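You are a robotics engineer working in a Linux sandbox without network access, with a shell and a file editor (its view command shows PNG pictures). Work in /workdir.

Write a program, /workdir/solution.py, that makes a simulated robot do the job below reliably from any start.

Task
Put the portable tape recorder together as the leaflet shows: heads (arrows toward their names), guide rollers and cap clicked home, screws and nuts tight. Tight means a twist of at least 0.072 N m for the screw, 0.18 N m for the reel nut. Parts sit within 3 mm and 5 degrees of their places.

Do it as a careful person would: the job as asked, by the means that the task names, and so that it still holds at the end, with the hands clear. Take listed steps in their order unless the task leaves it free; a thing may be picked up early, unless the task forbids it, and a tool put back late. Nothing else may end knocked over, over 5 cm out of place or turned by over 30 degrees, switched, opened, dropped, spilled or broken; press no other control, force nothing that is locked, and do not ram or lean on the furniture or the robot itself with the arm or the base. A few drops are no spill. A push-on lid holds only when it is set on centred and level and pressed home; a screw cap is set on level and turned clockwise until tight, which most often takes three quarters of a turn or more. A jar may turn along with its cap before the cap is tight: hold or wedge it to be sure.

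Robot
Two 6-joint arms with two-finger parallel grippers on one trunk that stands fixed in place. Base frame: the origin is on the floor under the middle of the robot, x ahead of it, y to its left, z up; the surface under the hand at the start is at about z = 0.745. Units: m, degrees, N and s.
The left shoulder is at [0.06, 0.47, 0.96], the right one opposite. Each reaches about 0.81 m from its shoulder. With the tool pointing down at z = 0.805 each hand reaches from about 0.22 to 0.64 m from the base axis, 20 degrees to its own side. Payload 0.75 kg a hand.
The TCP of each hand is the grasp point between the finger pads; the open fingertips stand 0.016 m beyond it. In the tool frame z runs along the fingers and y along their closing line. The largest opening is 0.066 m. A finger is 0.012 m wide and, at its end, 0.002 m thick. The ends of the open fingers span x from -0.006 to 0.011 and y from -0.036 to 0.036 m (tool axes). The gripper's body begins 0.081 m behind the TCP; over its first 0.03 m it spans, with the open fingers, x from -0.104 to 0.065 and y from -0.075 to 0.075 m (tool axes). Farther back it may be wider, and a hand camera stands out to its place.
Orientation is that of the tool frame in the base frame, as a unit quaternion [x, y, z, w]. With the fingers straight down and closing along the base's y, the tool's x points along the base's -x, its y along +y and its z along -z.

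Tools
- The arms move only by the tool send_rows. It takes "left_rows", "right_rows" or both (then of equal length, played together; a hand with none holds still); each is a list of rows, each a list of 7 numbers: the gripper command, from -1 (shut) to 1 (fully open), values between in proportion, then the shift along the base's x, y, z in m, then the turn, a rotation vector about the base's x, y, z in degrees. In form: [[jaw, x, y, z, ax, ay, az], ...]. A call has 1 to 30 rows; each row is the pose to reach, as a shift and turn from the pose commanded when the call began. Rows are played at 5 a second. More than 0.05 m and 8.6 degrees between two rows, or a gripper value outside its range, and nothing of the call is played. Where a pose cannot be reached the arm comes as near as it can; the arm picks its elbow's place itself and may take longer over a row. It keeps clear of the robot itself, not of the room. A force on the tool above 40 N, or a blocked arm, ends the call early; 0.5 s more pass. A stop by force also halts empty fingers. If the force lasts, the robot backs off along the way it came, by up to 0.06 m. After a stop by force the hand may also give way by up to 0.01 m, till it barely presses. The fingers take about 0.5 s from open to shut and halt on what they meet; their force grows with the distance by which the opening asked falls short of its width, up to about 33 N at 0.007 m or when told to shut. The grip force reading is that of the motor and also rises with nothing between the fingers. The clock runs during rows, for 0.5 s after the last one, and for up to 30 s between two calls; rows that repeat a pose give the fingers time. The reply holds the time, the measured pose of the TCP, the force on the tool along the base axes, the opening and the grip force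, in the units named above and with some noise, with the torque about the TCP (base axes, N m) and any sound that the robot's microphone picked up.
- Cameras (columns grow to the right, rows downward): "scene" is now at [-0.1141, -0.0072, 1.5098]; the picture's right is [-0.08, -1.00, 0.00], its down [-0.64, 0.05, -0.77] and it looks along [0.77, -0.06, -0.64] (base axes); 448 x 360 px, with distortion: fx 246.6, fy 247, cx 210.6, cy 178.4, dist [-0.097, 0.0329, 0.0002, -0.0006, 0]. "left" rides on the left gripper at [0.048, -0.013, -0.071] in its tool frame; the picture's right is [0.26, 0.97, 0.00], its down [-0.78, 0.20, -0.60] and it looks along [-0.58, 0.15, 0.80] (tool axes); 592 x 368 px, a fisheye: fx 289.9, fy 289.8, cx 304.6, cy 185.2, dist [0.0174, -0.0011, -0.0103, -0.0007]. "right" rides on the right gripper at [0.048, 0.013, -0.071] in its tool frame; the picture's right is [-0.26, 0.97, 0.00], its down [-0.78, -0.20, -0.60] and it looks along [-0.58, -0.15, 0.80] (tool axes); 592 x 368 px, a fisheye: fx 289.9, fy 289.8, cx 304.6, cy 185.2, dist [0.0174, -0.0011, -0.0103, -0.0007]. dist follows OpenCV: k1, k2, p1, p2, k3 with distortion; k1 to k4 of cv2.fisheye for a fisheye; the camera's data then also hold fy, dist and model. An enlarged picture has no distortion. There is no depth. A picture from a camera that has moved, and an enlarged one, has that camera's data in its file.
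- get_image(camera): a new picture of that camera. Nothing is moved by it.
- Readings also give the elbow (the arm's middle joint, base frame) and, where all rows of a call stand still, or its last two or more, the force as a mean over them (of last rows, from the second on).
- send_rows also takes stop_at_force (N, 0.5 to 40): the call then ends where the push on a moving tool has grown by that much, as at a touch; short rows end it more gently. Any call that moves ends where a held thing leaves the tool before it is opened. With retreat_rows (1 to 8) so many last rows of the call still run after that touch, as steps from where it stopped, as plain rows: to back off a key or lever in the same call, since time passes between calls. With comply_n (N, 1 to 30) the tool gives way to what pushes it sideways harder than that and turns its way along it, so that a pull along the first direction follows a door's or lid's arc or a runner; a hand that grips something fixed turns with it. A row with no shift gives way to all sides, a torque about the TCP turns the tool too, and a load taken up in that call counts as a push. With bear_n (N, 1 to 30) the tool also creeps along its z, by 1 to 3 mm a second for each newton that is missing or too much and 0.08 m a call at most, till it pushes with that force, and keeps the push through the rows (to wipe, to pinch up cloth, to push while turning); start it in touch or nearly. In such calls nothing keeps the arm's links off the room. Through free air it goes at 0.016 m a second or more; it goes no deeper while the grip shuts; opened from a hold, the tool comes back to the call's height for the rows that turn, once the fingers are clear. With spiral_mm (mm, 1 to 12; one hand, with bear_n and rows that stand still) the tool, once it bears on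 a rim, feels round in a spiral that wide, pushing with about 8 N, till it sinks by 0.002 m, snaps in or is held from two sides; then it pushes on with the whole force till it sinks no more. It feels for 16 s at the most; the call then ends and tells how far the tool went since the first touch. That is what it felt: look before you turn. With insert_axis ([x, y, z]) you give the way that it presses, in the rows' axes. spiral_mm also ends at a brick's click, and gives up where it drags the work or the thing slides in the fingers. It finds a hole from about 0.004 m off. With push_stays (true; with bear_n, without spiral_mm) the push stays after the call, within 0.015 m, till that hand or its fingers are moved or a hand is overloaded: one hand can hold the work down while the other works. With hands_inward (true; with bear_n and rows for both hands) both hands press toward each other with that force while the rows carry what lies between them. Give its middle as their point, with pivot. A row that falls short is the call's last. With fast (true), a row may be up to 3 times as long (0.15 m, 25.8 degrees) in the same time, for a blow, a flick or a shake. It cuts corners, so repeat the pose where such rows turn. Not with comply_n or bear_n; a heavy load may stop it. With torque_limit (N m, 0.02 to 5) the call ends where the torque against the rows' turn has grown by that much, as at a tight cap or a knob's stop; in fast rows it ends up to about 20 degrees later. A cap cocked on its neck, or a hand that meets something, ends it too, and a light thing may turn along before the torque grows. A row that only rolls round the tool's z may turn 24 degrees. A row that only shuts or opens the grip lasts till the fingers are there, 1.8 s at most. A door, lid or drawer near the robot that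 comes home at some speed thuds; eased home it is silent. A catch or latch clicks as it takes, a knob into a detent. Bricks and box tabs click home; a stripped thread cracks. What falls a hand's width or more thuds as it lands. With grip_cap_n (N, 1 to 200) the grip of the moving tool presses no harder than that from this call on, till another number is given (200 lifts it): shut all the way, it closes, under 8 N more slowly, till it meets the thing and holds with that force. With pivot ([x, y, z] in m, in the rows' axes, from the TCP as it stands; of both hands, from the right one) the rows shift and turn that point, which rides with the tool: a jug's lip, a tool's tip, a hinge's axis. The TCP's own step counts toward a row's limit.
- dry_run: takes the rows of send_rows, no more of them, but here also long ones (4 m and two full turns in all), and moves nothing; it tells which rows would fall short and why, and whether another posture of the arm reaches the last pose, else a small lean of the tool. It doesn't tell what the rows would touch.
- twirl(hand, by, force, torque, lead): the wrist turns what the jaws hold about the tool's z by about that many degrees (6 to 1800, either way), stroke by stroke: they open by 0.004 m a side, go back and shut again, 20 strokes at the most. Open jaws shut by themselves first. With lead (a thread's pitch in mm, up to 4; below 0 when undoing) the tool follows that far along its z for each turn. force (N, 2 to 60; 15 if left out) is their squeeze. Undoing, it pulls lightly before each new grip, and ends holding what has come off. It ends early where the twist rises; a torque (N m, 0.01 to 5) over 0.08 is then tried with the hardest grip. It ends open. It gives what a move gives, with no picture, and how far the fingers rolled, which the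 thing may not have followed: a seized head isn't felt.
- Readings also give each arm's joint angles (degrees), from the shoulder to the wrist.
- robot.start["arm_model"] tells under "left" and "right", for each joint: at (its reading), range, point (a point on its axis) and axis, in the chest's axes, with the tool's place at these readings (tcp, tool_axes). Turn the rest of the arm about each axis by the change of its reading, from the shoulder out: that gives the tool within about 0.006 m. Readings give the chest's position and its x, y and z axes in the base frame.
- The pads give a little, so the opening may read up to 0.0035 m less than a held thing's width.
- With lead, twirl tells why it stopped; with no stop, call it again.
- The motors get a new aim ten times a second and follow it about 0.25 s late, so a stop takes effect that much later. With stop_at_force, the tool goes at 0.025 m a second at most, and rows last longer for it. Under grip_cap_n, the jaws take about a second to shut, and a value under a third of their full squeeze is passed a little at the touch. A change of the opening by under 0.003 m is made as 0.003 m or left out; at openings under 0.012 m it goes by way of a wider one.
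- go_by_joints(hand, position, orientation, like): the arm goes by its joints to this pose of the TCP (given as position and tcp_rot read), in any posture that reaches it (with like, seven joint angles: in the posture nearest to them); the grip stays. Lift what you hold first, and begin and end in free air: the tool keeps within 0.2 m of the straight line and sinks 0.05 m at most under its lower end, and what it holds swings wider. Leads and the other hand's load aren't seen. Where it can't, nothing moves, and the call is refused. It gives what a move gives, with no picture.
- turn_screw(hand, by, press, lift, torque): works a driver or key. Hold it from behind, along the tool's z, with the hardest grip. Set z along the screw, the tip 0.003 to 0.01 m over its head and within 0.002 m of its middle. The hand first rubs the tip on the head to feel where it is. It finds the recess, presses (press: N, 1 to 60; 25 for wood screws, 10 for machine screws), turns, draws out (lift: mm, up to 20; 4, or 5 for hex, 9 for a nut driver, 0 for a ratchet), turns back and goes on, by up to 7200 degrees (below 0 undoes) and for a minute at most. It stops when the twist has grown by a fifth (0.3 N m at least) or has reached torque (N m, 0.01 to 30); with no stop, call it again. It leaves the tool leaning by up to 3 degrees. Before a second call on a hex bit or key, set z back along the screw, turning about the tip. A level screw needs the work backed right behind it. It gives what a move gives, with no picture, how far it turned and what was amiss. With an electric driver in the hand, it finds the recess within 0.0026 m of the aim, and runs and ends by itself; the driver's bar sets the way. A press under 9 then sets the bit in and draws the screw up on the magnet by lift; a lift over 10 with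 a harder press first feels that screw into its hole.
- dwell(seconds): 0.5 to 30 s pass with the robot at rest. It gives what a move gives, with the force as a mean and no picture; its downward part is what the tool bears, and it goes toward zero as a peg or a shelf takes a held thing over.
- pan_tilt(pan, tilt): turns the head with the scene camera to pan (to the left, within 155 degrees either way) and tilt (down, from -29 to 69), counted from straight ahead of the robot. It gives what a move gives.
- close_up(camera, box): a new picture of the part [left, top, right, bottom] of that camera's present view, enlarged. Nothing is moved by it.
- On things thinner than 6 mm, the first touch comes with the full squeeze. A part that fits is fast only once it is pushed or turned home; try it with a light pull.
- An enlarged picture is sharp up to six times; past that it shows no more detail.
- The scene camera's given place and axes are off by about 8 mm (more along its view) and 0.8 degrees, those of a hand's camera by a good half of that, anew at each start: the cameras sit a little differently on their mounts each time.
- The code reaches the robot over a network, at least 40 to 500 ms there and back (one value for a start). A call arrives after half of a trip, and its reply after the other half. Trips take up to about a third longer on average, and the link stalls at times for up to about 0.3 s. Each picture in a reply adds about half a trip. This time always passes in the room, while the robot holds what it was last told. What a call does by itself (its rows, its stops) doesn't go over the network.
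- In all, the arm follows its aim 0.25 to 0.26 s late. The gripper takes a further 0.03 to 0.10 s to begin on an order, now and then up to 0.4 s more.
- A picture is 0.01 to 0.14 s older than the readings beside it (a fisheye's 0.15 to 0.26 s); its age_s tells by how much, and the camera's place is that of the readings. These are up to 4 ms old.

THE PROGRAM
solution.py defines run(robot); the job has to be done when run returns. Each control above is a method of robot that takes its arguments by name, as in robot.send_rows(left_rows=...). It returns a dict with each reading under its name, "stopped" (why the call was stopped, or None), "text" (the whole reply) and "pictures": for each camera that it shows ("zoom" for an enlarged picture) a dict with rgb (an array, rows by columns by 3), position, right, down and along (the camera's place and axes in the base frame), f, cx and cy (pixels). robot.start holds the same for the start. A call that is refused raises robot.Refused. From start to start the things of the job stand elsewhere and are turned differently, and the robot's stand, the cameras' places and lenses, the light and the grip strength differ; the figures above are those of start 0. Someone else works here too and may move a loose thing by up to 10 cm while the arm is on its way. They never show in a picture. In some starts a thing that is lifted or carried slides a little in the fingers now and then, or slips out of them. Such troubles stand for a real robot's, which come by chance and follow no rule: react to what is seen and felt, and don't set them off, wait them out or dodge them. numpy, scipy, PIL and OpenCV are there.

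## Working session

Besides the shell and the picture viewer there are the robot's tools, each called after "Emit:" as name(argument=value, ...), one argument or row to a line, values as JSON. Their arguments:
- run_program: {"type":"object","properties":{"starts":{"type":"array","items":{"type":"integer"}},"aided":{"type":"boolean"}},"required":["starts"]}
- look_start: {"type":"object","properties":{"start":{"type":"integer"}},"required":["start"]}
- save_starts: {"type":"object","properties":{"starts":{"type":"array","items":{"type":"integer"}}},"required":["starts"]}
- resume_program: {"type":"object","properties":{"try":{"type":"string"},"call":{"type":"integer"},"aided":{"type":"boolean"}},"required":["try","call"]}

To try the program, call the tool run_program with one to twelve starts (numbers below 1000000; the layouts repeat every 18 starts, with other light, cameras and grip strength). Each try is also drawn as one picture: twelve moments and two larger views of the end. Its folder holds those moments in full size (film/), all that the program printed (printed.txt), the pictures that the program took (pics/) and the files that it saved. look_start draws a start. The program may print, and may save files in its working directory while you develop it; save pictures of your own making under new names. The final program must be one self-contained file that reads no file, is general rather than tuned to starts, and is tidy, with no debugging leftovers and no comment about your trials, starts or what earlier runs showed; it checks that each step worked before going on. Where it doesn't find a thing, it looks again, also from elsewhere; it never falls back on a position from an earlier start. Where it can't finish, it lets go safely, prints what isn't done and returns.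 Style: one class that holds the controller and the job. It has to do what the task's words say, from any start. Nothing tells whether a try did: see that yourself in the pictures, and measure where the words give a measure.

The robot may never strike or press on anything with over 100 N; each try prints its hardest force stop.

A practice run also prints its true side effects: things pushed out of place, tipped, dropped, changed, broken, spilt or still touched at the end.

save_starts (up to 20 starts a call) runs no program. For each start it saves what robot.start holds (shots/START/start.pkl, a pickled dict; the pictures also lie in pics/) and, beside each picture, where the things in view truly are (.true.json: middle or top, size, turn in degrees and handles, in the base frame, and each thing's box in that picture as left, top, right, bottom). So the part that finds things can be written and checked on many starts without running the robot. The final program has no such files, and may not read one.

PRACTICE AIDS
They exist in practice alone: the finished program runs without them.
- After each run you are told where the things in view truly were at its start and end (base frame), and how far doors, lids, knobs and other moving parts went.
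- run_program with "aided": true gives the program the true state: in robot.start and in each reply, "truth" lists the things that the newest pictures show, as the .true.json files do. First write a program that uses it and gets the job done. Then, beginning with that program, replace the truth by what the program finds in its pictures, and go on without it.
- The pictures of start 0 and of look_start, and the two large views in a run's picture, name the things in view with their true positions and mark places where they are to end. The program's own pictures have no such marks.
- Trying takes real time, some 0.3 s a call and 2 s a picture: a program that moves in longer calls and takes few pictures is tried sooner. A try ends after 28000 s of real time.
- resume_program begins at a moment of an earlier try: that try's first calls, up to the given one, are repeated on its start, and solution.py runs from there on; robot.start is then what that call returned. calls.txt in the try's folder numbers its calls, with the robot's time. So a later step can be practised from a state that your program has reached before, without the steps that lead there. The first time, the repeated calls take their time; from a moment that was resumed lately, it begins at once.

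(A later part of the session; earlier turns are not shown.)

```bash
cd /workdir; cat dev/src/c_vision.py
```

```text
# ---------------------------------------------------------------- fitting shapes to edges
# A view is a pinhole picture with the camera's pose, and with screens: shapes in the world that hide things from it.

def make_view(picture, pose, screens=()):
    return SimpleNamespace(rgb=picture["rgb"], f=picture["f"], centre=np.array([picture["cx"], picture["cy"]]),
                           size=np.array(picture["rgb"].shape[1::-1]), pose=pose, screens=list(screens), maps={})


def camera_pose(picture):
    u, _, v = np.linalg.svd(np.array([picture["right"], picture["down"], picture["along"]], float).T)
    return frame(u @ v, picture["position"])


def project(view, points):
    """Pixels of points in the camera's frame."""
    return points[..., :2] / np.maximum(points[..., 2:], 1e-3) * view.f + view.centre


def pixels(view, points):
    """Pixels of points in the world."""
    return project(view, carry(inv(view.pose), points))


def ground(view, pixel, height):
    """Where the rays through pixels meet a level plane."""
    flat = (np.asarray(pixel, float) - view.centre) / view.f
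    ray = np.concatenate([flat, np.ones_like(flat[..., :1])], -1) @ view.pose[:3, :3].T
    return view.pose[:3, 3] + ray * (height - view.pose[2, 3]) / np.minimum(ray[..., 2:], -1e-3)


def hidden(points, eye, shape):
    gone, rays = np.zeros(len(points), bool), points - eye
    length = np.linalg.norm(rays, axis=1)
    for body in lumps(shape):
        middle = body.points.mean(0)
        miss = (middle - eye) @ (middle - eye) - (rays @ (middle - eye) / length) ** 2
        near = np.flatnonzero(~gone & (miss < ((body.points - middle) ** 2).sum(1).max()))
        if len(near):
            rate = rays[near] @ body.planes[:, :3].T
            share = -(body.planes[:, 3] + 1.5e-4 + body.planes[:, :3] @ eye) / np.where(abs(rate) < 1e-12, 1e-12, rate)
            gone[near] = np.where(rate < 0, share, 0).max(1) < np.where(rate >= 0, share, 1).min(1).clip(max=1)
    return gone


def outline(view, shape, pose, step=5, most=500):
    """Evenly spaced points on a shape's visible edges and their directions, in the shape's frame."""
    edges, local = np.vstack([each.edges for each in shape]), inv(view.pose) @ pose
    eye = inv(local)[:3, 3]
    first, second = (((eye - edges[:, :3]) * edges[:, i:i + 3]).sum(1) > 0 for i in (6, 9))
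    edges = edges[np.where(edges[:, 12] > 0, first | second, first != second)]
    run = edges[:, 3:6] - edges[:, :3]
    cuts = np.ceil(np.linalg.norm(run, axis=1) / (4 * MM)).astype(int).clip(1)
    edge = np.repeat(np.arange(len(edges)), cuts)
    run = (run / cuts[:, None])[edge]
    start = edges[edge, :3] + run * (np.arange(len(edge)) - np.repeat(np.cumsum(cuts) - cuts, cuts))[:, None]
    ends = carry(local, start), carry(local, start + run)
    a, b = (project(view, end) for end in ends)
    shown = (np.minimum(ends[0][:, 2], ends[1][:, 2]) > 0.015) & (abs(a + b - view.size) < view.size + 40).all(1)
    length = np.linalg.norm(b - a, axis=1) * shown
    total = np.cumsum(length)
    if length.sum() < step:
        return np.zeros((0, 3)), np.zeros((0, 3))
    step = max(step, total[-1] / most)
    marks = np.arange(step / 2, total[-1], step)
    at = np.searchsorted(total, marks)
    points = start[at] + run[at] * (1 - (total[at] - marks) / length[at])[:, None]
    seen = (abs(2 * project(view, carry(local, points)) - view.size) < view.size - 8).all(1)
    seen[seen] = ~hidden(points[seen], eye, shape)
    seen[seen] = ~hidden(carry(pose, points[seen]), view.pose[:3, 3], view.screens)
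    return points[seen], unit(run[at][seen])


def tones(view):
    if "tones" not in view.maps:
        view.maps["tones"] = cv2.GaussianBlur(np.sqrt(view.rgb.astype(np.float32) + 6) * 12, (0, 0), 0.8)
    return view.maps["tones"]


def across(view, local, points, directions):
    """The pixels of edge points and the edges' normals in the picture."""
    spots = project(view, carry(local, points))
    along = unit(project(view, carry(local, points + 1e-4 * directions)) - spots)
    return spots, np.c_[-along[:, 1], along[:, 0]]


def slopes(view, local, points, normals):
    """How far (px) each point moves along its normal for a step of the shape."""
    seen = carry(local, points)
    gain = np.c_[normals, -(normals * seen[:, :2]).sum(1) / seen[:, 2]] * (view.f / seen[:, 2:]) @ local[:3, :3]
    return np.c_[gain, np.cross(points, gain)]


def probe(view, spots, normals, reach):
    """The strongest edges along each normal: their offsets (px) and strengths (0 to 1)."""
    steps, along, profiles = np.arange(-reach - 2, reach + 3, dtype=np.float32), normals[:, ::-1] * (1, -1), []
    for aside in (-2, 0, 2):
        grid = ((spots + aside * along)[:, None] + steps[:, None] * normals[:, None]).astype(np.float32)
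        profiles.append(cv2.remap(tones(view), grid, None, cv2.INTER_LINEAR, borderMode=cv2.BORDER_REPLICATE))
    mean = sum(profiles) / 3
    rise = np.sqrt(((mean[:, 2:] - mean[:, :-2]) ** 2).mean(2)) / 2
    skew = np.sqrt(((profiles[2] - profiles[0])[:, 2:-2] ** 2).mean(2)) / 4
    before, here, after = rise[:, :-2], rise[:, 1:-1], rise[:, 2:]
    offsets = steps[2:-2] + (0.5 * (before - after) / np.minimum(before - 2 * here + after, -1e-6)).clip(-1, 1)
    strength = np.maximum(here - 1.5 * skew - 0.4, 0) * ((here > before) & (here >= after))
    best = np.argsort(-strength, 1)[:, :6]
    return np.take_along_axis(offsets, best, 1), np.take_along_axis(strength / (strength + 2), best, 1)


def refine(view, shape, pose, prior, trust, reaches):
    """Pulls a shape's edges onto the picture's. Its score is the share of them that the picture bears out."""
    for reach in reaches:
        points, directions = outline(view, shape, pose, 4)
        if len(points) < 8:
            return SimpleNamespace(pose=pose, score=0.0, information=np.zeros((6, 6)), points=0)
        local = inv(view.pose) @ pose
        spots, normals = across(view, local, points, directions)
        offsets, strength = probe(view, spots, normals, reach)
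        gain, step, home = slopes(view, local, points, normals), np.zeros(6), apart(pose, prior)
        rows = np.arange(len(points))
        for blur in np.geomspace(reach * 0.6, max(reach * 0.15, 0.8), 7):
            miss = offsets - (gain @ step)[:, None]
            likely = strength * np.exp(-0.5 * (miss / blur) ** 2)
            best = likely.argmax(1)
            weight = likely[rows, best] / (likely[rows, best] + 0.15) / max(blur, 1.5) ** 2 / 2
            information = gain.T @ (gain * weight[:, None])
            step = step + np.linalg.solve(information + trust, gain.T @ (weight * miss[rows, best]) + trust @ (home - step))
        pose = nudged(pose, step)
    support = np.minimum(strength / 0.4, 1) * np.exp(-0.5 * ((offsets - (gain @ step)[:, None]) / 1.3) ** 2)
    return SimpleNamespace(pose=pose, score=support.max(1).mean(), information=information, points=len(points))


def edge_distances(view):
    """For eight directions, each half-size pixel's distance (px) from the nearest edge of that direction."""
    if "distances" not in view.maps:
        small = cv2.resize(tones(view), None, fx=0.5, fy=0.5, interpolation=cv2.INTER_AREA)
        gx, gy = cv2.Sobel(small, cv2.CV_32F, 1, 0), cv2.Sobel(small, cv2.CV_32F, 0, 1)
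        channel = (gx * gx + gy * gy).argmax(2)[..., None]
        gx, gy = (np.take_along_axis(g, channel, 2)[..., 0] for g in (gx, gy))
        edges = cv2.Canny((gx * 4).astype(np.int16), (gy * 4).astype(np.int16), 45, 90, L2gradient=True) > 0
        sector = np.arctan2(gy, gx) * 8 / np.pi
        view.maps["distances"] = 2 * np.stack([
            cv2.distanceTransform(np.uint8(~edges | (abs(wrapped(sector - k, 8)) > 0.9)), cv2.DIST_L2, 3).clip(max=999)
            for k in range(8)])
    return view.maps["distances"]


def seek(view, shape, pose, covariance, keep):
    """A few likely poses around a guess, by a random search that matches the directions of edges."""
    points, directions = outline(view, shape, pose, 4, 160)
    if len(points) < 8:
        return []
    local, distances, chance = inv(view.pose) @ pose, edge_distances(view), np.random.default_rng(0)
    spots, normals = across(view, local, points, directions)
    sector = np.round(np.arctan2(normals[:, 1], normals[:, 0]) * 8 / np.pi).astype(int) % 8
    root = np.linalg.cholesky(covariance + 1e-14 * np.eye(6))
    gain = np.vstack([slopes(view, local, points, np.tile(axis, (len(points), 1))) @ root for axis in np.eye(2)])
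    sway, modes = np.linalg.eigh(gain.T @ gain / len(points))
    root, sway = root @ modes, np.sqrt(np.maximum(sway, 1e-9))

    def misfit(draws, cap):
        steps = draws @ root.T
        axes = local[:3, :3] @ Rotation.from_rotvec(steps[:, 3:]).as_matrix()
        moved = points.astype(np.float32) @ axes.transpose(0, 2, 1).astype(np.float32)
        cell = ((project(view, moved + carry(local, steps[:, None, :3])) + 0.5) / 2).astype(np.int32)
        inside = cell.clip(0, (distances.shape[2] - 1, distances.shape[1] - 1))
        miss = np.minimum(distances[sector, inside[..., 1], inside[..., 0]] / cap, 1)
        return np.where((cell == inside).all(2), miss, 0.8).mean(1) + 0.004 * (draws ** 2).sum(1)

    cap = np.clip(sway.max() / 2, 3, max(0.3 * np.sqrt(spots.var(0).sum()), 4))
    draws = chance.standard_normal((1000 * keep, 6)) * np.where(sway > 0.7 * cap, 1.3, 0.4)
    for count in (24, 10, keep):
        best = []
        for draw in draws[np.argsort(misfit(draws, cap))[:400]]:
            if len(best) < count and all(np.linalg.norm((draw - other) * sway) > 0.7 * cap for other in best):
                best.append(draw)
        jog = chance.standard_normal((60 * len(best), 6)) * np.minimum(0.3 * cap / sway, 0.7)
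        jog[::60] = 0
        draws, cap = np.repeat(best, 60, 0) + jog, max(0.6 * cap, 3)
    return [nudged(pose, root @ draw) for draw in best]


def fit(view, shape, guess, covariance, keep=4):
    """The pose of a shape near a guess whose uncertainty is given in the shape's own frame."""
    trust = np.linalg.inv(covariance + 1e-12 * np.eye(6))
    starts = [guess] + (seek(view, shape, guess, covariance, keep) if keep else [])
    trials = [refine(view, shape, start, guess, trust, (9, 4)) for start in starts]
    steps = [apart(guess, trial.pose) for trial in trials]
    best = np.argmax([trial.score - 0.004 * step @ trust @ step for trial, step in zip(trials, steps)])
    return refine(view, shape, trials[best].pose, guess, trust, (4, 3))


# ---------------------------------------------------------------- finding things by their colours

def sigmoid(x):
    return 0.5 + 0.5 * np.tanh(x / 2)


def tints(view):
    """Each pixel's lightness, redness and blueness, on a log scale."""
    logs = np.log(cv2.GaussianBlur(view.rgb.astype(np.float32), (0, 0), 1) + 6)
    return np.dstack([logs.mean(2), logs[..., 0] - logs[..., 1], logs[..., 2] - logs[..., 1]])


def mat_tint(view):
    """The tint of the green mat, which all other colours are measured against; None if too little of it shows."""
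    tint = tints(view)[::4, ::4].reshape(-1, 3)
    green = (tint[:, 1] < -0.02) & (tint[:, 2] < 0.08) & (tint[:, 1] + tint[:, 2] < -0.15) & (tint[:, 0] > 3.7)
    return np.median(tint[green], 0) if green.mean() > 0.1 else None


def silhouette(view, shape, margin=0):
    """The pixels that a shape in the world covers."""
    mask = np.zeros(view.size[::-1], np.uint8)
    for body in lumps(shape):
        points = carry(inv(view.pose), body.points)
        if points[:, 2].max() > 0.01:
            points[:, 2] = points[:, 2].clip(0.01)
            cv2.fillConvexPoly(mask, cv2.convexHull(np.int32(project(view, points))), 1)
    return cv2.dilate(mask, np.ones((2 * margin + 1,) * 2, np.uint8)) > 0


def add_paints(view, mat, deck=None):
    """Gives the view a map (0 to 200) of how well each pixel agrees with each paint, and a mask of what is not bare
    ground. The ground is the mat and, where a mask of it is given, the deck."""
    tint = tints(view) - mat.astype(np.float32)
    near = np.float32((np.hypot(tint[..., 1], tint[..., 2]) < 0.07) & (abs(tint[..., 0]) < 0.6))[..., None]
    small = cv2.GaussianBlur(cv2.resize(np.dstack([tint * near, near]), None, fx=1 / 8, fy=1 / 8, interpolation=cv2.INTER_AREA), (0, 0), 6)
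    tint -= cv2.resize(small[..., :3] / (small[..., 3:] + 0.03), tuple(view.size))
    light, red, blue = np.moveaxis(tint, 2, 0)
    green = np.exp(-(np.hypot(red, blue) / 0.08) ** 2)
    bare = np.minimum(green, sigmoid((0.35 - light) / 0.08) * sigmoid((light + 1.1) / 0.1))
    if deck is not None and deck.any():
        away = (tint[deck] - np.median(tint[deck], 0)) / (0.2, 0.06, 0.06)
        bare[deck] = green[deck] = np.exp(-(away ** 2).sum(1))
    rough = sigmoid((cv2.GaussianBlur(abs(light - cv2.GaussianBlur(light, (0, 0), 2)), (0, 0), 1.5) - 0.05) / 0.01)
    grey = np.exp(-(np.hypot(red - 0.15, blue - 0.17) / 0.22) ** 4) * (1 - bare)
    dim, bright = sigmoid((-0.3 - light) / 0.12), sigmoid((light - 0.3) / 0.1)
    yellow = sigmoid((red - blue - 0.3) / 0.06) * sigmoid((-blue - 0.4 * red + 0.05) / 0.06)
    mirror = np.maximum(0.15 + 0.5 * (1 - bare), 0.7 * rough)
    glare = sigmoid((view.rgb[..., 1].astype(np.float32) - 225) / 8)
    paints = {
        "ground": green, "gap": np.maximum(green, 0.5), "white": grey * (0.5 - 0.3 * dim + 0.5 * bright), "deck": grey * (1 - dim),
        "dark": np.maximum(grey * (0.45 + 0.55 * dim) * (1 - 0.7 * bright), 0.6 * dim * green),
        "steel": np.maximum(grey, mirror), "silver": np.maximum(grey * (1 - 0.5 * dim), mirror + 0.15 * green),
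        "gold": np.maximum.reduce([yellow, 0.5 * grey * bright, 0.9 * glare]), "red": sigmoid((red - 0.45) / 0.07) * (1 - yellow),
        "blue": sigmoid((blue - red - 0.45) / 0.08)}
    view.paints = {name: np.uint8(200 * paint) for name, paint in paints.items()}
    view.stuff = cv2.GaussianBlur(bare * (1 - 0.8 * rough), (0, 0), 1.2) < 0.45
    view.lit_mat, view.lit, view.white = (green > 0.5) & (light > -0.6), light > -0.25, grey * bright > 0.5


def blank(view, mask):
    """Takes pixels that are accounted for out of the search."""
    view.stuff = cv2.morphologyEx(np.uint8(view.stuff & ~mask), cv2.MORPH_OPEN, cv2.getStructuringElement(cv2.MORPH_ELLIPSE, (5, 5))) > 0
    for name, paint in view.paints.items():
        paint[mask] = 140 if name == "ground" else 70


def stencils(view, shape, pose, corner, zoom, size):
    """The masks of a shape's paints in a patch of the picture, and of the bare ground around it."""
    local, names, labels = inv(view.pose) @ pose, ["ground"], np.zeros((size, size), np.uint8)
    eye = inv(local)[:3, 3]
    bodies = sorted(lumps(shape), key=lambda body: -np.linalg.norm(body.points.mean(0) - eye))
    patches = [each for each in shape if each.facing is not None and each.facing @ (eye - each.points[0]) > 0]
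    on_top = [body for body in bodies if patches and body.points[:, 2].min() >= patches[0].points[0, 2] - 1e-6]
    for each in bodies + patches + on_top:
        if each.paint:
            names += [each.paint] * (each.paint not in names)
            spots = np.int32((project(view, carry(local, each.points)) - corner) * zoom * 16)
            cv2.fillPoly(labels, [cv2.convexHull(spots) if each.facing is None else spots], names.index(each.paint), shift=4)
    masks = {name: labels == i for i, name in enumerate(names)}
    masks["ground"] &= cv2.dilate(labels, cv2.getStructuringElement(cv2.MORPH_ELLIPSE, (7, 7))) > 0
    weights = {name: mask.sum() ** 0.7 for name, mask in masks.items() if mask.any()}
    total = sum(weights.values())
    return {name: np.float32(masks[name] * (weight / total / masks[name].sum())) for name, weight in weights.items()}


def match(view, thing, poses, reach):
    """Slides each of some poses with one middle over the level within reach (m): the best colour score and pose of each."""
    middle = carry(poses[0], thing.middle)
    depth = carry(inv(view.pose), middle)[2]
    zoom = min(18 * depth / (view.f * thing.radius) * max(1, thing.radius / 0.04) ** 0.5, 1)
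    half = int(1.35 * thing.radius * view.f / depth * zoom) + 5
    slide = int(np.ceil(reach * view.f / depth * zoom))
    corner, side = pixels(view, middle) - half / zoom, 2 * (half + slide) + 1
    warp = np.c_[zoom * np.eye(2), slide - zoom * corner]
    spectra, found, size = {}, [], (fft.next_fast_len(side, True),) * 2
    for pose in poses:
        total = np.zeros((size[0], size[1] // 2 + 1), np.complex64)
        for name, stencil in stencils(view, thing.shape, pose, corner, zoom, 2 * half + 1).items():
            if name not in spectra:
                spectra[name] = fft.rfft2(np.float32(cv2.warpAffine(view.paints[name], warp, (side, side), borderValue=60)) / 200 + 1e-4, size)
            total += spectra[name] * fft.rfft2(stencil, size).conj()
        _, best, _, at = cv2.minMaxLoc(fft.irfft2(total, size)[:2 * slide + 1, :2 * slide + 1].copy())
        there = ground(view, pixels(view, middle) + (np.array(at) - slide) / zoom, middle[2])
        found.append((best, frame(origin=there - middle) @ pose))
    return found


def find(view, thing, rests, place, reach, doubt, keep=0, expected=None):
    """The best account of a thing in one of some rests within reach of a place; doubt is in mm and degrees."""
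    found, results = [], []
    for index, rest in enumerate(rests):
        round_view = thing.period < 90 and abs(rest[2, 2]) > 0.9
        yaws = [0] if round_view else np.arange(0, 360 if thing.period < 90 else thing.period, 15 if thing.radius < 0.07 else 6)
        odd = 0.05 * (index >= thing.usual if expected is None else expected[2, :3] @ rest[2, :3] < 0.97) * (thing.period > 90)
        odd += 0.05 * (index >= len(thing.rests))
        found += [(score - odd, odd, pose) for score, pose in match(view, thing, frame(origin=place) @ turn("z", yaws) @ rest, reach)]
    found.sort(key=lambda each: -each[0])
    for score, odd, pose in found:
        if results and (score < max(found[0][0] - 0.15, 0.45) or len(results) > 13):
            break
        if all(np.linalg.norm(apart(pose, other.pose)[3:]) > 0.2 for other in results):
            middle = frame(origin=carry(pose, thing.middle))
            result = fit(view, thing.shape, pose, seen_from(inv(pose) @ middle, spread(*doubt)), keep)
            result.colour = match(view, thing, [result.pose], 0)[0][0] - odd
            results.append(result)
    points = max(np.mean([result.points for result in results]), 1)
    return max(results, key=lambda result: result.colour + 0.8 * (result.score - 0.5) * (result.points / points if thing.radius > 0.05 else 1))


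def candidates(view, thing, height, count):
    """Places on a level where a thing's main paint shows: so many that stand out, and each lone blob of a fit size."""
    main = max(lumps(thing.shape), key=lambda body: bool(body.paint) * np.ptp(body.points, axis=0).sum()).paint
    paint = np.float32(view.paints["deck" if thing is RECORDER else main] * view.stuff) / 200
    size = thing.scale * MM * view.f / np.linalg.norm(ground(view, view.size / 2, height) - view.pose[:3, 3])
    zoom = min(6 / size, 1)
    inside, around = (cv2.resize(each, None, fx=zoom, fy=zoom, interpolation=cv2.INTER_AREA) for each in (paint, np.float32(view.stuff)))
    contrast = cv2.GaussianBlur(inside, (0, 0), 0.6 * size * zoom) - 0.8 * cv2.GaussianBlur(around, (0, 0), 1.5 * size * zoom)
    _, blobs, stats, middles = cv2.connectedComponentsWithStats(np.uint8(view.stuff))
    areas, painted = stats[:, cv2.CC_STAT_AREA], np.bincount(blobs.ravel(), paint.ravel())
    spots = list(middles[(areas > 0.5 * size ** 2) & (areas < 8 * size ** 2) & (painted > 0.2 * areas)])
    for _ in range(count):
        _, peak, _, at = cv2.minMaxLoc(contrast)
        cv2.circle(contrast, at, int(1.5 * size * zoom), 0, -1)
        if peak > 0.03 and all(np.linalg.norm(spot - np.array(at) / zoom) > 0.6 * size for spot in spots):
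            spots.append((np.array(at) + 0.5) / zoom)
    return [np.r_[ground(view, spot, height + thing.rests[0][2, 3] + 5 * MM)[:2], height] for spot in spots]


def stitch(tiles, f=1200):
    """One picture from enlargements that a resting camera took."""
    corners = np.array([(np.array([(0, 0), tile["rgb"].shape[1::-1]]) - (tile["cx"], tile["cy"])) * f / tile["f"] for tile in tiles])
    low, size = corners[:, 0].min(0), np.ptp(corners, axis=(0, 1)).astype(int)
    total = np.zeros((size[1], size[0], 4), np.float32)
    for tile, corner in zip(tiles, corners[:, 0]):
        weight = np.minimum.outer(*(np.minimum(np.arange(n), np.arange(n)[::-1]) for n in tile["rgb"].shape[:2]))
        weight = weight.clip(0.01, 20)[..., None]
        layer = np.dstack([tile["rgb"] * weight, weight]).astype(np.float32)
        total += cv2.warpAffine(layer, np.c_[np.eye(2) * f / tile["f"], corner - low], tuple(size))
    return dict(tiles[0], rgb=np.uint8(total[..., :3] / total[..., 3:].clip(1e-6)), f=f, cx=-low[0], cy=-low[1])


def table_mask(view):
    """The pixels of the table top, with what lies on it."""
    bare = cv2.morphologyEx(np.uint8(view.lit_mat), cv2.MORPH_OPEN, np.ones((9, 9), np.uint8))
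    _, labels, stats, _ = cv2.connectedComponentsWithStats(bare)
    areas = stats[1:, cv2.CC_STAT_AREA]
    large = np.isin(labels, 1 + np.flatnonzero(areas > 0.1 * areas.max()))
    hull = cv2.fillConvexPoly(np.zeros_like(bare), cv2.convexHull(cv2.findNonZero(np.uint8(large))), 1)
    return cv2.erode(hull, np.ones((7, 7), np.uint8)) > 0


def overhead(view, mask):
    """A mask of pixels on the table's level as a mask of the cells of a relief."""
    square = np.float32([(200, 500), (600, 500), (600, 1000), (200, 1000)])
    spots = pixels(view, np.c_[square * MM + MAP_CORNER, np.full(4, TABLE)])
    return cv2.warpPerspective(np.uint8(mask), cv2.getPerspectiveTransform(np.float32(spots), square[:, ::-1].copy()), MAP_SIZE[::-1]) > 0


def floor_of(view, table):
    """The relief of what is left in a view when all known things are blanked, and the mask of its bare cells."""
    floor = np.full(MAP_SIZE, TABLE, np.float32)
    for mask, least, height in ((view.lit, 7, 0.02), (view.white, 35, 0.2)):
        floor[cv2.morphologyEx(np.uint8(overhead(view, view.stuff & mask)), cv2.MORPH_OPEN, np.ones((least, least), np.uint8)) > 0] = TABLE + height
    floor[:int((TRUNK_FRONT - MAP_CORNER[0]) / MM)] = TRUNK_TOP
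    return floor, overhead(view, table) & (floor < TABLE + MM)


def find_recorder(view):
    places = candidates(view, RECORDER, TABLE, 3)
    found = [find(view, RECORDER, RECORDER.rests, place, 0.12, (8, 2), 4) for place in places]
    return max(found, key=lambda result: result.colour + result.score, default=None)


def find_things(view, wanted, height, refuted=()):
    """The likeliest poses for a list of kinds' names. Large things and clear cases are settled first, and blanked."""
    things, missing, taken, tried = THINGS, list(wanted), [], {}
    large = sorted((name for name in things if things[name].radius > 0.025), key=lambda name: -things[name].radius)
    small = sorted(set(things) - set(large), key=lambda name: (things[name].period, name))
    rounds = [([name], 1.25) for name in large] + [(large, 0.95)] + [([name], 1.27) for name in small] + [(small, 1.1), (small, 0.85)]
    for names, least in rounds:
        options, thorough = [], least < 1
        _, blobs, stats, _ = cv2.connectedComponentsWithStats(np.uint8(view.stuff))
        for name in (name for name in names if name in missing):
            thing = things[name]
            for place in candidates(view, thing, height, missing.count(name) + 3 * thorough):
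                key = (name, thorough, *(place / 0.003).round())
                if key not in tried:
                    rests = thing.rests + thing.perches if thorough else thing.rests[:thing.usual]
                    tried[key] = find(view, thing, rests, place, 0.8 * thing.radius, ((2, 2, 1), (0.4, 0.4, 6)))
                result = tried[key]
                mask = silhouette(view, placed(lumps(thing.shape), result.pose), 3)
                labels, counts = np.unique(blobs[mask & view.stuff], return_counts=True)
                share = counts.sum() / max(stats[labels, cv2.CC_STAT_AREA].sum(), 1)
                doubted = sum(other == name and np.linalg.norm(spot - result.pose[:3, 3]) < thing.radius for other, spot in refuted)
                result.merit = result.colour + 0.4 * result.score + 0.3 * share - 0.15 * doubted
                options += [(name, result, mask)] * int(result.merit > least)
        for name, result, mask in sorted(options, key=lambda option: -option[1].merit):
            if name in missing and view.stuff[mask].mean() > 0.3:
                missing.remove(name)
                taken.append((name, result))
                view.stuff &= ~silhouette(view, placed(lumps(things[name].shape), result.pose), 11 if name in large else 5)
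                blank(view, mask)
    return taken
```

```bash
cd /workdir; cat dev/src/d_plan.py dev/src/e_robot.py
```

```text
# ---------------------------------------------------------------- choosing grasps
# A relief is a map of the heights of everything on the table, in cells of a millimetre.

LEANS, TURNS = np.arange(-140, 141, 5), np.arange(-240, 241, 10)
PAD_MIDDLE, PAD_HALF, FINGERTIP = 2.9, 5, 16


def cells(points):
    return ((points[..., :2] - MAP_CORNER) / MM).astype(np.int32).clip(0, np.array(MAP_SIZE) - 1)


def heights_at(relief, points):
    cell = cells(points)
    return relief[cell[..., 0], cell[..., 1]]


def reliefs_of(floor, shape):
    """The relief with its things grown by 1, 4 and 12 mm."""
    relief = floor.copy()
    for body in sorted(lumps(shape), key=lambda body: body.points[:, 2].max()):
        cv2.fillConvexPoly(relief, cv2.convexHull(cells(body.points)[:, ::-1].copy()), float(body.points[:, 2].max()))
    return [cv2.dilate(relief, cv2.getStructuringElement(cv2.MORPH_ELLIPSE, (2 * grown + 1,) * 2)) for grown in (1, 4, 12)]


def headroom(relief, poses, points):
    """For each pose, how far (mm) the lowest of some points that ride with it stays above a relief."""
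    lowest = []
    for some in np.array_split(np.float32(poses), len(poses) // 1000 + 1):
        spots = np.float32(points) @ some[:, :3, :3].transpose(0, 2, 1) + some[:, None, :3, 3]
        lowest.append((spots[..., 2] - heights_at(relief, spots)).min(1))
    return np.concatenate(lowest) / MM


def tools_for(holds, leans, room, bite=9):
    """Tool poses that take holds with the middle of the pads, or nearer their lower corner where room (mm) is short,
    and no farther than `bite` from the fingertips."""
    tools = holds @ leaning(0, leans)
    sine, cosine = tools[..., 2, 0], np.maximum(-tools[..., 2, 2], 0.3)
    inset = np.minimum(PAD_HALF, 0.5 * room / np.maximum(abs(sine), 1e-3))
    x, z = PAD_MIDDLE - np.sign(sine) * (PAD_HALF - inset), FINGERTIP - np.minimum((room - inset * abs(sine)) / cosine, bite)
    tools[..., :3, 3] -= (x[..., None] * tools[..., :3, 0] + z[..., None] * tools[..., :3, 2]) * MM
    return tools


def rise_for(tools, relief, gap):
    """How far (mm) tool poses must be raised for the fingertips to clear a relief."""
    return np.maximum(-headroom(relief, tools, hand_points(gap)[0]), 0)


def tool_costs(hand, tools, reliefs, gap, give=1):
    """How bad tool poses are for an arm, if they may be raised by `give` mm over what stands around; infinite if unfit."""
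    flat = tools.reshape(-1, 4, 4)
    costs = ramp(180 - tilt_of(flat), 5, 61) + np.where(abs(flat[:, 2, 1]) < 0.25, 0, np.inf)
    able = np.isfinite(costs)
    costs[able] += strain(hand, flat[able])
    able = np.isfinite(costs)
    flat, body = flat[able], hand_points(gap)[1]
    needed, wished = (rise_for(flat, relief, gap) for relief in reliefs[:2])
    costs[able] += (np.where(needed > give, np.inf, 0.15 * needed) + 0.1 * wished.clip(max=8)
                    + ramp(-headroom(reliefs[1], flat, body) - wished.clip(max=give), -15, -3)
                    + 0.5 * (headroom(reliefs[2], flat, body) < 3))
    return costs.reshape(tools.shape[:-2])


def copies(part, pose):
    """The poses that are the same as one, for a part that is symmetric about its axis."""
    return pose @ turn("z", np.arange(0, 360, part.period if abs(pose[2, 2]) > 0.9 else 360))


def nearest_copy(part, pose, other):
    alike = copies(part, pose)
    return alike[np.einsum("kij,ij->k", alike[:, :3, :3], other[:3, :3]).argmax()]


def grasp_costs(part, poses, reliefs, give=1):
    """Costs by pose, hand, hold and lean."""
    tools = tools_for((poses[:, None] @ part.holds)[:, :, None], LEANS, part.room, part.bite)
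    return np.stack([tool_costs(hand, tools, reliefs, part.width + 9, give) for hand in HANDS], 1)


def footprint(part):
    """Points all through a part."""
    points = []
    for body in lumps(part.shape):
        points += [np.linspace(body.points.mean(0), corner, 2 + int(part.radius / 0.008)) for corner in body.points]
    return np.unique((np.vstack(points) / 0.004).round() * 0.004, axis=0)


def parking_poses(part, reliefs, bare):
    """Ways to put a part down on bare spots of the table."""
    space = cv2.distanceTransform(np.uint8(bare & (reliefs[0] < TABLE + MM)), cv2.DIST_L2, 3)[::10, ::10]
    spots = np.stack(np.indices(space.shape), -1) * 10 * MM + MAP_CORNER
    poses = []
    for anchor in ((0.34, 0), (0.42, 0), (0.38, 0.14), (0.38, -0.14), (0.42, 0.3), (0.42, -0.3)):
        merit = np.minimum(space * MM, part.radius + 0.03) - 0.25 * np.linalg.norm(spots - anchor, axis=-1)
        spot = frame(origin=(*spots[np.unravel_index(merit.argmax(), merit.shape)], TABLE))
        poses += [spot @ turn("z", np.arange(0, 360, 15)) @ rest for rest in part.rests]
    blocked = np.float32(cv2.dilate(np.uint8(~bare), np.ones((13, 13), np.uint8)) | (reliefs[2] > TABLE + MM)) * 2
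    return [each[headroom(blocked, each, footprint(part)) > 0] for each in poses]


def first_leg(part, pose, goals, goal_costs, reliefs, bare, barred=()):
    """The first move on the cheapest way from a resting pose to one of the goals, if need be over spots on the table."""
    starts = copies(part, pose)
    give = min(np.ptp(carry(pose, corners_of(part.shape))[:, 2]) / MM / 2 - 1, 9)
    start_costs = grasp_costs(part, starts, reliefs, give)
    for leg in barred:
        start_costs[:, HANDS.index(leg.hand), :, abs(LEANS - leg.lean) < 8] += 1.5
    ends, end_costs = goals, goal_costs
    if (start_costs.min(0) + goal_costs.min(0)).min() > 3:
        groups = [each for each in parking_poses(part, reliefs, bare) if len(each)]
        spots = np.concatenate(groups or [np.zeros((0, 4, 4))])
        costs = grasp_costs(part, spots, reliefs)
        leaving = np.concatenate([np.broadcast_to(block.min(0), block.shape) if part.period < 90 and abs(each[0, 2, 2]) > 0.9
                                  else block for each, block in zip(groups, np.split(costs, np.cumsum([len(g) for g in groups])))]
                                 or [costs])
        ends = np.concatenate([goals, spots])
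        for _ in range(3):
            onward = (leaving + end_costs.min(0)).min((1, 2, 3)) + 2.5
            end_costs = np.concatenate([goal_costs, costs + onward[:, None, None, None]])
    totals = start_costs.min(0) + end_costs.min(0)
    hand, hold, lean = np.unravel_index(totals.argmin(), totals.shape)
    start, end = (each[:, hand, hold, lean].argmin() for each in (start_costs, end_costs))
    rise = rise_for(tools_for(starts[start] @ part.holds[hold], LEANS[[lean]], part.room, part.bite), reliefs[1], part.width + 9)[0]
    return SimpleNamespace(cost=totals.min(), rise=min(rise, give), hand=HANDS[hand], hold=part.holds[hold], lean=LEANS[lean],
                           start=starts[start], end=ends[end], last=end < len(goals))


def best_stroke(part, pose, reliefs, penalty, anywhere):
    """The hand, grasp and turn (degrees) that turn a fitted part best, with a penalty for each of the TURNS."""
    costs = grasp_costs(part, pose @ turn("z", np.arange(0, 360, 10)), reliefs)
    back, forth = (np.maximum.accumulate([np.roll(costs, -way * step, 0) for step in range(25)]) for way in (-1, 1))
    totals = np.concatenate([back[:0:-1], forth])[:, :36 if anywhere else 1] + penalty[:, None, None, None, None]
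    by, start, hand, hold, lean = np.unravel_index(totals.argmin(), totals.shape)
    return SimpleNamespace(cost=totals.min(), hand=HANDS[hand], by=TURNS[by],
                           grasp=tools_for(turn("z", 10 * start) @ part.holds[hold], LEANS[lean], part.room, part.bite))


# ---------------------------------------------------------------- the robot

LAG = np.radians([[-0.2, -1.6, -0.55, -0.12, -0.3, -0.12], [0.2, -0.5, -0.1, 0.12, -0.05, 0.12]])
LAG_RANGE = np.radians(1.3)
PLAY = np.radians([0.4, 1.0, 0.5, 0.3, 0.25, 0.25])
STIFFNESS = np.array([100, 255, 180, 60, 110, 15])
TIP = shift(z=15)
LEAN_BACK = {"left": frame(origin=(0.2, 0.68, 1)) @ leaning(55, 0), "right": frame(origin=(0.2, -0.68, 1)) @ leaning(-55, 0)}
OFFSETS, MOUNT = {"left": slice(0, 6), "right": slice(12, 18)}, {"left": slice(6, 12), "right": slice(18, 24)}
FLEX, PLACE = slice(24, 30), slice(30, 36)
FLEX_SPREAD = spread(0.7, 0.3)
TILE = np.array([90, 72])


class Mishap(Exception):
    """A step did not work out; the job looks again and tries anew."""


def loose_thing(name, pose, height):
    """A thing's pose is in the world while it lies about, in the tool's frame while held, and in the recorder's on its seat."""
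    return SimpleNamespace(name=name, kind=THINGS[name], pose=pose, level=height, seat=None, latched=False, done=False)


def doubt_about(part, pose, millimetres, degrees):
    """The covariance, in a part's frame, of steps about its middle along and around the base's axes."""
    return seen_from(inv(pose) @ frame(origin=carry(pose, part.middle)), spread(millimetres, degrees))


def line(start, end, millimetres, degrees=7.5):
    """Evenly spaced poses from one pose (left out) to another."""
    step = apart(start, end)
    count = int(max(np.linalg.norm(step[:3]) / MM / millimetres, np.degrees(np.linalg.norm(step[3:])) / degrees)) + 1
    return [nudged(start, step * (i + 1) / count) for i in range(count)]


def jacobian(hand, joints):
    """The tool's shift and turn, in the base's axes, for a turn of each joint."""
    tool, moved = tool_at(hand, joints), tool_at(hand, joints + 1e-5 * np.eye(6))
    return np.c_[moved[:, :3, 3] - tool[:3, 3], rotvec(moved[:, :3, :3] @ tool[:3, :3].T)].T / 1e-5


class Assembler:
    """The controller and the job."""

    def __init__(self, robot):
        self.robot, self.reply = robot, robot.start
        self.arms = {hand: SimpleNamespace(aim=self.joints(hand), lag=LAG.copy(), rising=np.ones(6, bool), jaw=1.0, parked=False,
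                                           mount=inv(self.read_pose(hand)) @ camera_pose(robot.start["pictures"][hand]))
                     for hand in HANDS}
        self.mats = dict.fromkeys(HANDS + ("scene",), np.array([4.8, -0.1, -0.15]))
        self.errors, self.doubt = np.zeros(36), np.zeros((36, 36))
        self.surveyed, self.head_error, self.looked_from = None, None, np.eye(4)
        self.floor, self.bare = np.full(MAP_SIZE, TABLE, np.float32), np.zeros(MAP_SIZE, bool)
        self.things, self.refuted, self.barred = [], [], []
        self.held, self.offered, self.leg, self.snapped = None, None, None, False

    # ---- where the hands and the recorder are

    def read_pose(self, hand):
        return frame(Rotation.from_quat(self.reply[hand + "_tcp_rot"]).as_matrix(), self.reply[hand + "_position"])

    def joints(self, hand):
        """The motors' angles, made finer than their readings with the help of the tool's pose."""
        mirror = -1 if hand == "left" else 1
        angles = np.radians(self.reply[hand + "_joint angles"])[[0, 1, 3, 4, 5, 6]] * (mirror, 1, 1, mirror, 1, mirror)
        tool, pose = tool_at(hand, angles), self.read_pose(hand)
        miss = np.r_[pose[:3, 3] - tool[:3, 3], rotvec(pose[:3, :3] @ tool[:3, :3].T)]
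        weights = np.array([5, 5, 5, 0.8, 0.8, 0.8])
        gain = jacobian(hand, angles) * weights[:, None]
        return angles + np.linalg.solve(gain.T @ gain + np.eye(6), gain.T @ (miss * weights))

    def gap(self, hand):
        return self.reply[hand + "_width"] / MM

    def tool(self, hand, errors=None, joints=None):
        """Where the tool truly is, as far as the pictures have told."""
        errors = self.errors if errors is None else errors
        joints = self.joints(hand) if joints is None else joints
        return nudged(tool_at(hand, joints + errors[OFFSETS[hand]]), errors[FLEX])

    def mount(self, hand, errors=None):
        return nudged(self.arms[hand].mount, (self.errors if errors is None else errors)[MOUNT[hand]])

    def recorder(self, errors=None):
        return nudged(self.surveyed, (self.errors if errors is None else errors)[PLACE])

    def scenery(self, *without):
        """The shapes of the recorder and of the things that lie about or are fitted, in the world."""
        return placed(lumps(RECORDER.shape), self.recorder()) + [
            body for thing in self.things if not any(thing is other for other in without)
            for body in placed(lumps(thing.kind.shape), self.pose_of(thing))]

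    def landmarks(self):
        """The round parts that are home, and the shape of the recorder with them in its own frame."""
        things = [thing for thing in self.things if thing.done and thing.kind.period < 360]
        return things, RECORDER.shape + [each for thing in things for each in placed(thing.kind.shape, thing.seat.pose)
                                         if each.facing is None]

    def thing_on(self, seat):
        return next((thing for thing in self.things if thing.seat is seat), None)

    def pose_of(self, thing):
        return self.recorder() @ thing.pose if thing.seat else thing.pose

    def reliefs(self, *without):
        return reliefs_of(self.floor, self.scenery(*without))

    # ---- moving

    def send(self, hand, aims, gaps=None):
        """Plays joint aims as rows; tells why the robot stopped early, if it did."""
        arm, ends = self.arms[hand], tool_at(hand, np.array([self.arms[hand].aim, *aims]))
        jaws = np.broadcast_to(arm.jaw if gaps is None else np.clip(np.array(gaps) / 33 - 1, -1, 1), len(aims))
        steps = [(jaw, pose) for jaw, start, end in zip(jaws, ends, ends[1:]) for pose in line(start, end, 48, 8.4)]
        for first in range(0, len(steps), 30):
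            jaws, poses = (np.array(each) for each in zip(*steps[first:first + 30]))
            base = tool_at(hand, arm.aim)
            rows = np.c_[jaws, poses[:, :3, 3] - base[:3, 3], np.degrees(rotvec(poses[:, :3, :3] @ base[:3, :3].T))]
            self.reply = self.robot.send_rows(**{hand + "_rows": rows.tolist()})
            arm.aim, arm.jaw, arm.parked = joints_for(hand, poses[-1]), jaws[-1], False
            self.snapped |= "snap" in self.reply["text"]
            stopped = self.reply["stopped"]
            if stopped or "out of reach" in self.reply["text"]:
                self.swing_to(hand, self.joints(hand) + arm.lag.mean(0), like=list(self.reply[hand + "_joint angles"]))
            if stopped:
                return stopped
        return None

    def swing_to(self, hand, aim, **options):
        """Gives an arm a new aim by its joints, whatever it was told before."""
        pose, self.arms[hand].aim = tool_at(hand, aim), aim
        try:
            self.reply = self.robot.go_by_joints(hand=hand, position=pose[:3, 3].tolist(),
                                                 orientation=Rotation.from_matrix(pose[:3, :3]).as_quat().tolist(), **options)
        except self.robot.Refused:
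            self.arms[hand].aim = self.joints(hand) + self.arms[hand].lag.mean(0)

    def follow(self, hand, tools, gaps=None, pushes=0):
        """Takes the tool through true poses, allowing for the joints' sag and friction, and pushing down (N) if asked."""
< truncated lines 280-422 >
...w

    def observe(self, view, shape, predict, least):
        """Corrects the errors' estimate by where a shape, predicted from them in the camera's frame, shows in a view.
        Where it shows poorly, the estimate may be worse than thought, or the recorder may have been pushed."""
        guess, pushed, best = predict(self.errors), np.zeros((36, 36)), None
        gain = np.array([apart(guess, predict(self.errors + step)) for step in 1e-5 * np.eye(36)]).T / 1e-5
        pushed[PLACE, PLACE] = spread((8, 8, 0), (0, 0, 2.5))
        for doubt, needed in ((self.doubt, 0), (2 * self.doubt, 0), (self.doubt + pushed, 0.7)):
            covariance = gain @ doubt @ gain.T + spread(0.15, 0.08)
            wide = best or np.trace(covariance[3:, 3:]) > np.radians(0.75) ** 2
            found = fit(view, shape, view.pose @ guess, covariance, 8 if wide else 0)
            if not best or found.score > max(best[0].score + 0.1, needed):
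                best = found, doubt, covariance
            if best[0].score > 0.68:
                break
        found, doubt, covariance = best
        if found.score < least:
            return False
        spreads = doubt @ gain.T
        self.errors = self.errors + spreads @ np.linalg.solve(covariance, apart(view.pose @ guess, found.pose))
        self.doubt = doubt - spreads @ np.linalg.solve(np.eye(6) + found.information @ covariance, found.information) @ spreads.T
        return True

    def sight_recorder(self, view, least=0.4):
        hand, joints, (things, shape) = view.hand, self.joints(view.hand), self.landmarks()
        return self.observe(self.restated(view, *things), shape, lambda errors: inv(
            self.tool(hand, errors, joints) @ self.mount(hand, errors)) @ self.recorder(errors), least)

    def sight_fingers(self, view):
        """The black fingers show best in a picture whose bright parts are flattened."""
        dark = make_view(dict(rgb=np.minimum(view.rgb, np.uint8(np.percentile(view.rgb, 60) * 0.6)), f=view.f,
                              cx=view.centre[0], cy=view.centre[1]), view.pose)
        return self.observe(dark, fingers_shape(self.gap(view.hand)), lambda errors: inv(self.mount(view.hand, errors)), 0.8)

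    def hover(self, hand, point, side=0, lean=-30, backs=(110, 150, 190)):
        """Holds the open hand so that its camera looks at a point."""
        outward = np.degrees(np.arctan2(*(point - SHOULDER[hand])[1::-1]))
        options = np.array([frame(origin=point) @ leaning(outward + side + 180 * (lean < 0) + veer, np.sign(lean) * tilt)
                            @ turn("y", -20) @ shift(z=-back) @ turn("y", 20)
                            for veer in (0, -15, 15) for tilt in abs(lean) + np.array([0, 10, 20, 30]) for back in backs])
        costs = tool_costs(hand, options, self.reliefs(), 66) + 0.015 * np.arange(len(options))
        if not np.isfinite(costs.min()):
            raise Mishap("a place to look from is out of reach")
        self.travel(hand, options[costs.argmin()], 66)

    def calibrate(self, hand):
        """Learns the camera's mount from the fingers, and the joints' offsets from the recorder seen in several postures."""
        middle, sights = self.recorder()[:3, 3] + (-0.04, 0.05 if hand == "left" else -0.05, 0), 0
        for side, lean in ((0, -30), (35, 25), (-35, -40)):
            self.hover(hand, middle, side, lean)
            view = self.look(hand, (120, 0, 488, 368))
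            self.sight_fingers(view)
            sights += self.sight_recorder(view, 0.55)
        if sights < 2:
            raise Mishap(f"the {hand} camera does not make out the recorder")

    # ---- surveying the table

    def overview(self):
        """One sharp picture of the table from the head, with the arms out of its way."""
        for hand in HANDS:
            self.park(hand)
        picture = self.robot.get_image(camera="scene")["pictures"]["scene"]
        whole = make_view(picture, camera_pose(picture))
        spots = pixels(whole, level(oblong(190, 850, -560, 600), TABLE / MM)).clip(0, whole.size)
        columns, rows = (np.linspace(low, high - tile, int(np.ceil((high - low - 4) / (tile - 4)))).astype(int).tolist()
                         for low, high, tile in zip(spots.min(0), spots.max(0), TILE))
        picture = stitch([self.robot.close_up(camera="scene", box=[x, y, *(TILE + (x, y)).tolist()])["pictures"]["zoom"]
                          for y in rows for x in columns])
        view = make_view(picture, camera_pose(picture))
        self.paint(view, "scene")
        view.table = table_mask(view)
        blank(view, ~view.table)
        return view

    def spot_recorder(self, view):
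        """The recorder's pose as the head's camera has it."""
        shape = self.landmarks()[1]
        if self.head_error is not None:
            found = fit(view, shape, inv(self.head_error) @ self.recorder(), spread((6, 6, 0.3), (0.05, 0.05, 2)), 6)
            if found.score > 0.6:
                return found.pose
        found = find_recorder(view)
        if not found or found.score < 0.45:
            raise Mishap("the recorder is not to be seen")
        return found.pose

    def learn_robot(self, view, seen):
        """Starts the estimate of all errors afresh from a first sight of the recorder."""
        self.errors, self.doubt = np.zeros(36), np.zeros((36, 36))
        self.surveyed = frame(righted(seen)[:3, :3], ground(view, pixels(view, seen[:3, 3]), TABLE + DECK))
        self.doubt[PLACE, PLACE] = spread((14, 14, 1), (0.1, 0.1, 1.5))
        for hand in HANDS:
            self.doubt[OFFSETS[hand], OFFSETS[hand]] = np.diag(np.radians([0.5, 0.5, 0.5, 1.5, 1.5, 3.5]) ** 2)
            self.doubt[MOUNT[hand], MOUNT[hand]] = spread((3.5, 3.5, 6), 0.6)
        for hand in HANDS:
            self.calibrate(hand)

    def survey(self):
        """Finds the recorder and all loose things anew. The first time, it has the arms calibrated on the recorder."""
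        self.things = [thing for thing in self.things if thing.seat]
        view = self.overview()
        seen, first = self.spot_recorder(view), self.head_error is None
        if first:
            self.learn_robot(view, seen)
        else:
            moved = apart(self.recorder(), self.head_error @ seen) * (1, 1, 0, 0, 0, 1)
            if np.linalg.norm(moved[:2]) > 6 * MM or abs(moved[5]) > np.radians(2):
                self.surveyed = nudged(self.recorder(), moved) @ inv(self.recorder()) @ self.surveyed
                self.doubt[PLACE, PLACE] += spread((4, 4, 0), (0, 0, 1))
        self.head_error = self.recorder() @ inv(seen)
        view.pose = self.head_error @ view.pose
        self.list_things(view, first)

    def list_things(self, view, first):
        """Lists the parts that are still to be fitted. Those that do not show clearly on the table may lie on the deck."""
        wanted, scenery = [seat.name for seat in SEATS if not self.thing_on(seat)], self.scenery()
        blank(view, silhouette(view, scenery, 3))
        found = [(name, each, TABLE) for name, each in find_things(view, wanted + list(CLUTTER), TABLE, self.refuted)]
        self.floor, self.bare = floor_of(view, view.table)
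        unsure = Counter(wanted) - Counter(name for name, each, _ in found if each.merit > 1.15)
        if unsure and not first:
            self.paint(view, "scene", True)
            blank(view, ~silhouette(view, placed(DECK_TOP, self.recorder())) | silhouette(view, scenery[1:], 2))
            found += [(name, each, TABLE + DECK) for name, each in find_things(view, unsure.elements(), TABLE + DECK, self.refuted)]
        wanted += CLUTTER
        for name, each, height in sorted(found, key=lambda option: -option[1].merit):
            if name in wanted:
                wanted.remove(name)
                self.things.append(loose_thing(name, each.pose, height))

    def search(self, name):
        """Looks for a part with the hands' cameras, where the head's may not see it."""
        x, y, _ = self.recorder()[:3, 3]
        for spot in ((x, y + 0.22), (x + 0.1, y + 0.1), (0.33, 0.3), (0.33, 0.05), (0.33, -0.25), (x, y - 0.22), (x + 0.1, y - 0.1)):
            hand = HANDS[int(spot[1] < 0)]
            with suppress(Mishap):
                self.hover(hand, np.r_[spot, TABLE], backs=(180, 220))
                view = self.look(hand, (130, 0, 480, 350))
                self.paint(view, hand)
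                blank(view, silhouette(view, view.screens + self.scenery(), 8))
                for _, found in find_things(view, [name], TABLE, self.refuted):
                    if found.merit > 1.1:
                        self.things.append(loose_thing(name, found.pose, TABLE))
                        return
        raise Mishap(f"the {name} is nowhere to be seen")

    # ---- taking and placing

    def sight_resting(self, view, thing):
        """Finds a loose thing in a hand's view, near where it was last seen; False if it lies otherwise than thought."""
        part, before, others = thing.kind, thing.pose, self.scenery(thing)
        self.paint(view, view.hand, thing.level > TABLE)
        blank(view, silhouette(view, view.screens) | silhouette(view, others) & ~silhouette(view, placed(part.shape, before), 25))
        view.screens += others
        if part.radius > 0.05:
            found = fit(view, part.shape, before, doubt_about(part, before, (5, 5, 1.5), (0.5, 0.5, 4)), 6)
            found.colour = match(view, part, [found.pose], 0)[0][0]
        else:
            place = np.r_[carry(before, part.middle)[:2], thing.level]
            found = find(view, part, part.rests + part.perches, place, 0.02, ((2, 2, 1.5), (0.5, 0.5, 6)), 0, before)
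        if found.colour + found.score < 1:
            self.refuted.append((thing.name, before[:3, 3]))
            raise Mishap(f"the {thing.name} is not where it was")
        thing.pose = nearest_copy(part, found.pose, before)
        return np.degrees(np.linalg.norm(apart(before, thing.pose)[3:])) < 25

    def take(self, thing, leg):
        """Grips a resting thing as planned, after two looks from ever nearer; False if it lies otherwise than thought."""
        hand, part = leg.hand, thing.kind
        thing.pose, leg.name, self.leg = leg.start, thing.name, leg

        def grasp(back=0, up=0):
            return shift(z=up + leg.rise) @ tools_for(thing.pose @ leg.hold, leg.lean, part.room, part.bite) @ shift(z=-back)

        self.travel(hand, grasp(40, 20), min(part.width + 30, 66))
        if not self.sight_resting(self.look(hand), thing):
            return False
        self.settle(hand, grasp(10, 12), 1.5, gap=min(part.width + 9, 66))
        view = self.look(hand, (185, 40, 425, 280))
        view.screens += self.scenery(thing)
        found = fit(view, part.shape, thing.pose, doubt_about(part, thing.pose, (1, 1, 0.8), (0.7, 0.7, 2)), 0)
        if found.score > 0.35:
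            thing.pose = nearest_copy(part, found.pose, thing.pose)
        self.settle(hand, grasp(4, 8), 0.6)
        self.settle(hand, grasp(), 0.6, 4)
        self.grip(hand, 0)
        leg.start, thing.pose, self.held = thing.pose, inv(self.tool(hand)) @ thing.pose, thing
        thing.pose[1, 3] -= (thing.pose @ leg.hold)[1, 3]
        self.check_grip(hand, thing)
        self.lift(hand, 15)
        return True

    def holds(self, hand, thing):
        return abs(self.gap(hand) - thing.kind.width + 1.5) < 3.5 + 0.04 * thing.kind.width

    def check_grip(self, hand, thing):
        if not self.holds(hand, thing):
            raise Mishap(f"the {thing.name} is not between the fingers")

    def sight_held(self, view, loose):
        """Measures how the held thing sits between the fingers."""
        thing, tool = self.held, self.tool(view.hand)
        self.check_grip(view.hand, thing)
        self.restated(view, thing)
        for doubt in (spread((1.5, 0.4, 1.5), (2, 4, 2)) if loose else spread((0.6, 0.3, 0.6), (1, 1.5, 1)),
                      spread((3, 0.4, 3), (2, 12, 2))):
            found = fit(view, thing.kind.shape, tool @ thing.pose, seen_from(inv(thing.pose) @ shift(z=12), doubt), 4)
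            if found.score > (0.3 if doubt[0, 0] < (2 * MM) ** 2 else 0.45):
                thing.pose = inv(tool) @ found.pose
            if found.score > 0.55:
                break

    def release(self, hand):
        """Opens a little, then draws the hand straight up."""
        thing, tool = self.held, self.tool(hand)
        self.grip(hand, min(thing.kind.width + 9, 66))
        thing.pose, self.held = tool @ thing.pose, None
        self.lift(hand, 25)

    def put_down(self, hand, pose):
        thing = self.held
        self.travel(hand, shift(z=20) @ pose @ inv(thing.pose))
        self.sight_held(self.look(hand), True)
        goal = pose @ inv(thing.pose)
        self.settle(hand, shift(z=6) @ goal, 2)
        self.follow(hand, line(self.tool(hand), shift(z=-1.5) @ goal, 3))
        self.release(hand)
        thing.pose, thing.level = pose, TABLE

    def seat_costs(self, part, seat, reliefs):
        """The poses in which a part may go onto its seat, in the recorder's frame, and their costs by grasp."""
        yaws = np.arange(0, 360, 10 if seat.name != "head cover" else 360)
        goals = seat.pose @ turn("z", yaws)
        costs = grasp_costs(part, self.recorder() @ shift(z=seat.rest * (seat.task == "screw")) @ goals, reliefs)
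        if seat.task == "screw":
            costs = np.max([np.roll(costs, back, 0) for back in range(6)], 0)
        elif seat.task == "click" and part.period == 360:
            askew = abs(wrapped(yaws))[:, None, None, None]
            costs += np.where(askew <= 10, 0.15 * askew, 14 + askew / 100) + 1.5 * (LEANS > 0)
        return goals, costs

    def fetch(self, seat):
        """Takes a part for a seat in a grasp that suits it, handing it over or turning it on the table if need be."""
        if not any(thing.name == seat.name and not thing.seat for thing in self.things):
            self.search(seat.name)
        barred = [leg for leg in self.barred if leg.name == seat.name]
        for _ in range(8):
            options = []
            for thing in self.things:
                if thing.name == seat.name and not thing.seat:
                    reliefs = self.reliefs(thing)
                    goals, costs = self.seat_costs(thing.kind, seat, reliefs)
                    options.append((first_leg(thing.kind, thing.pose, self.recorder() @ goals, costs, reliefs, self.bare, barred), thing))
            leg, thing = min(options, key=lambda option: option[0].cost)
            if not np.isfinite(leg.cost):
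                self.refuted.append((thing.name, thing.pose[:3, 3]))
                raise Mishap(f"there is no way to bring the {seat.name} to its place")
            if self.take(thing, leg):
                if leg.last:
                    return leg.hand, inv(self.recorder()) @ leg.end
                self.put_down(leg.hand, leg.end)
        raise Mishap(f"the {seat.name} could not be brought into a fit grasp")
```

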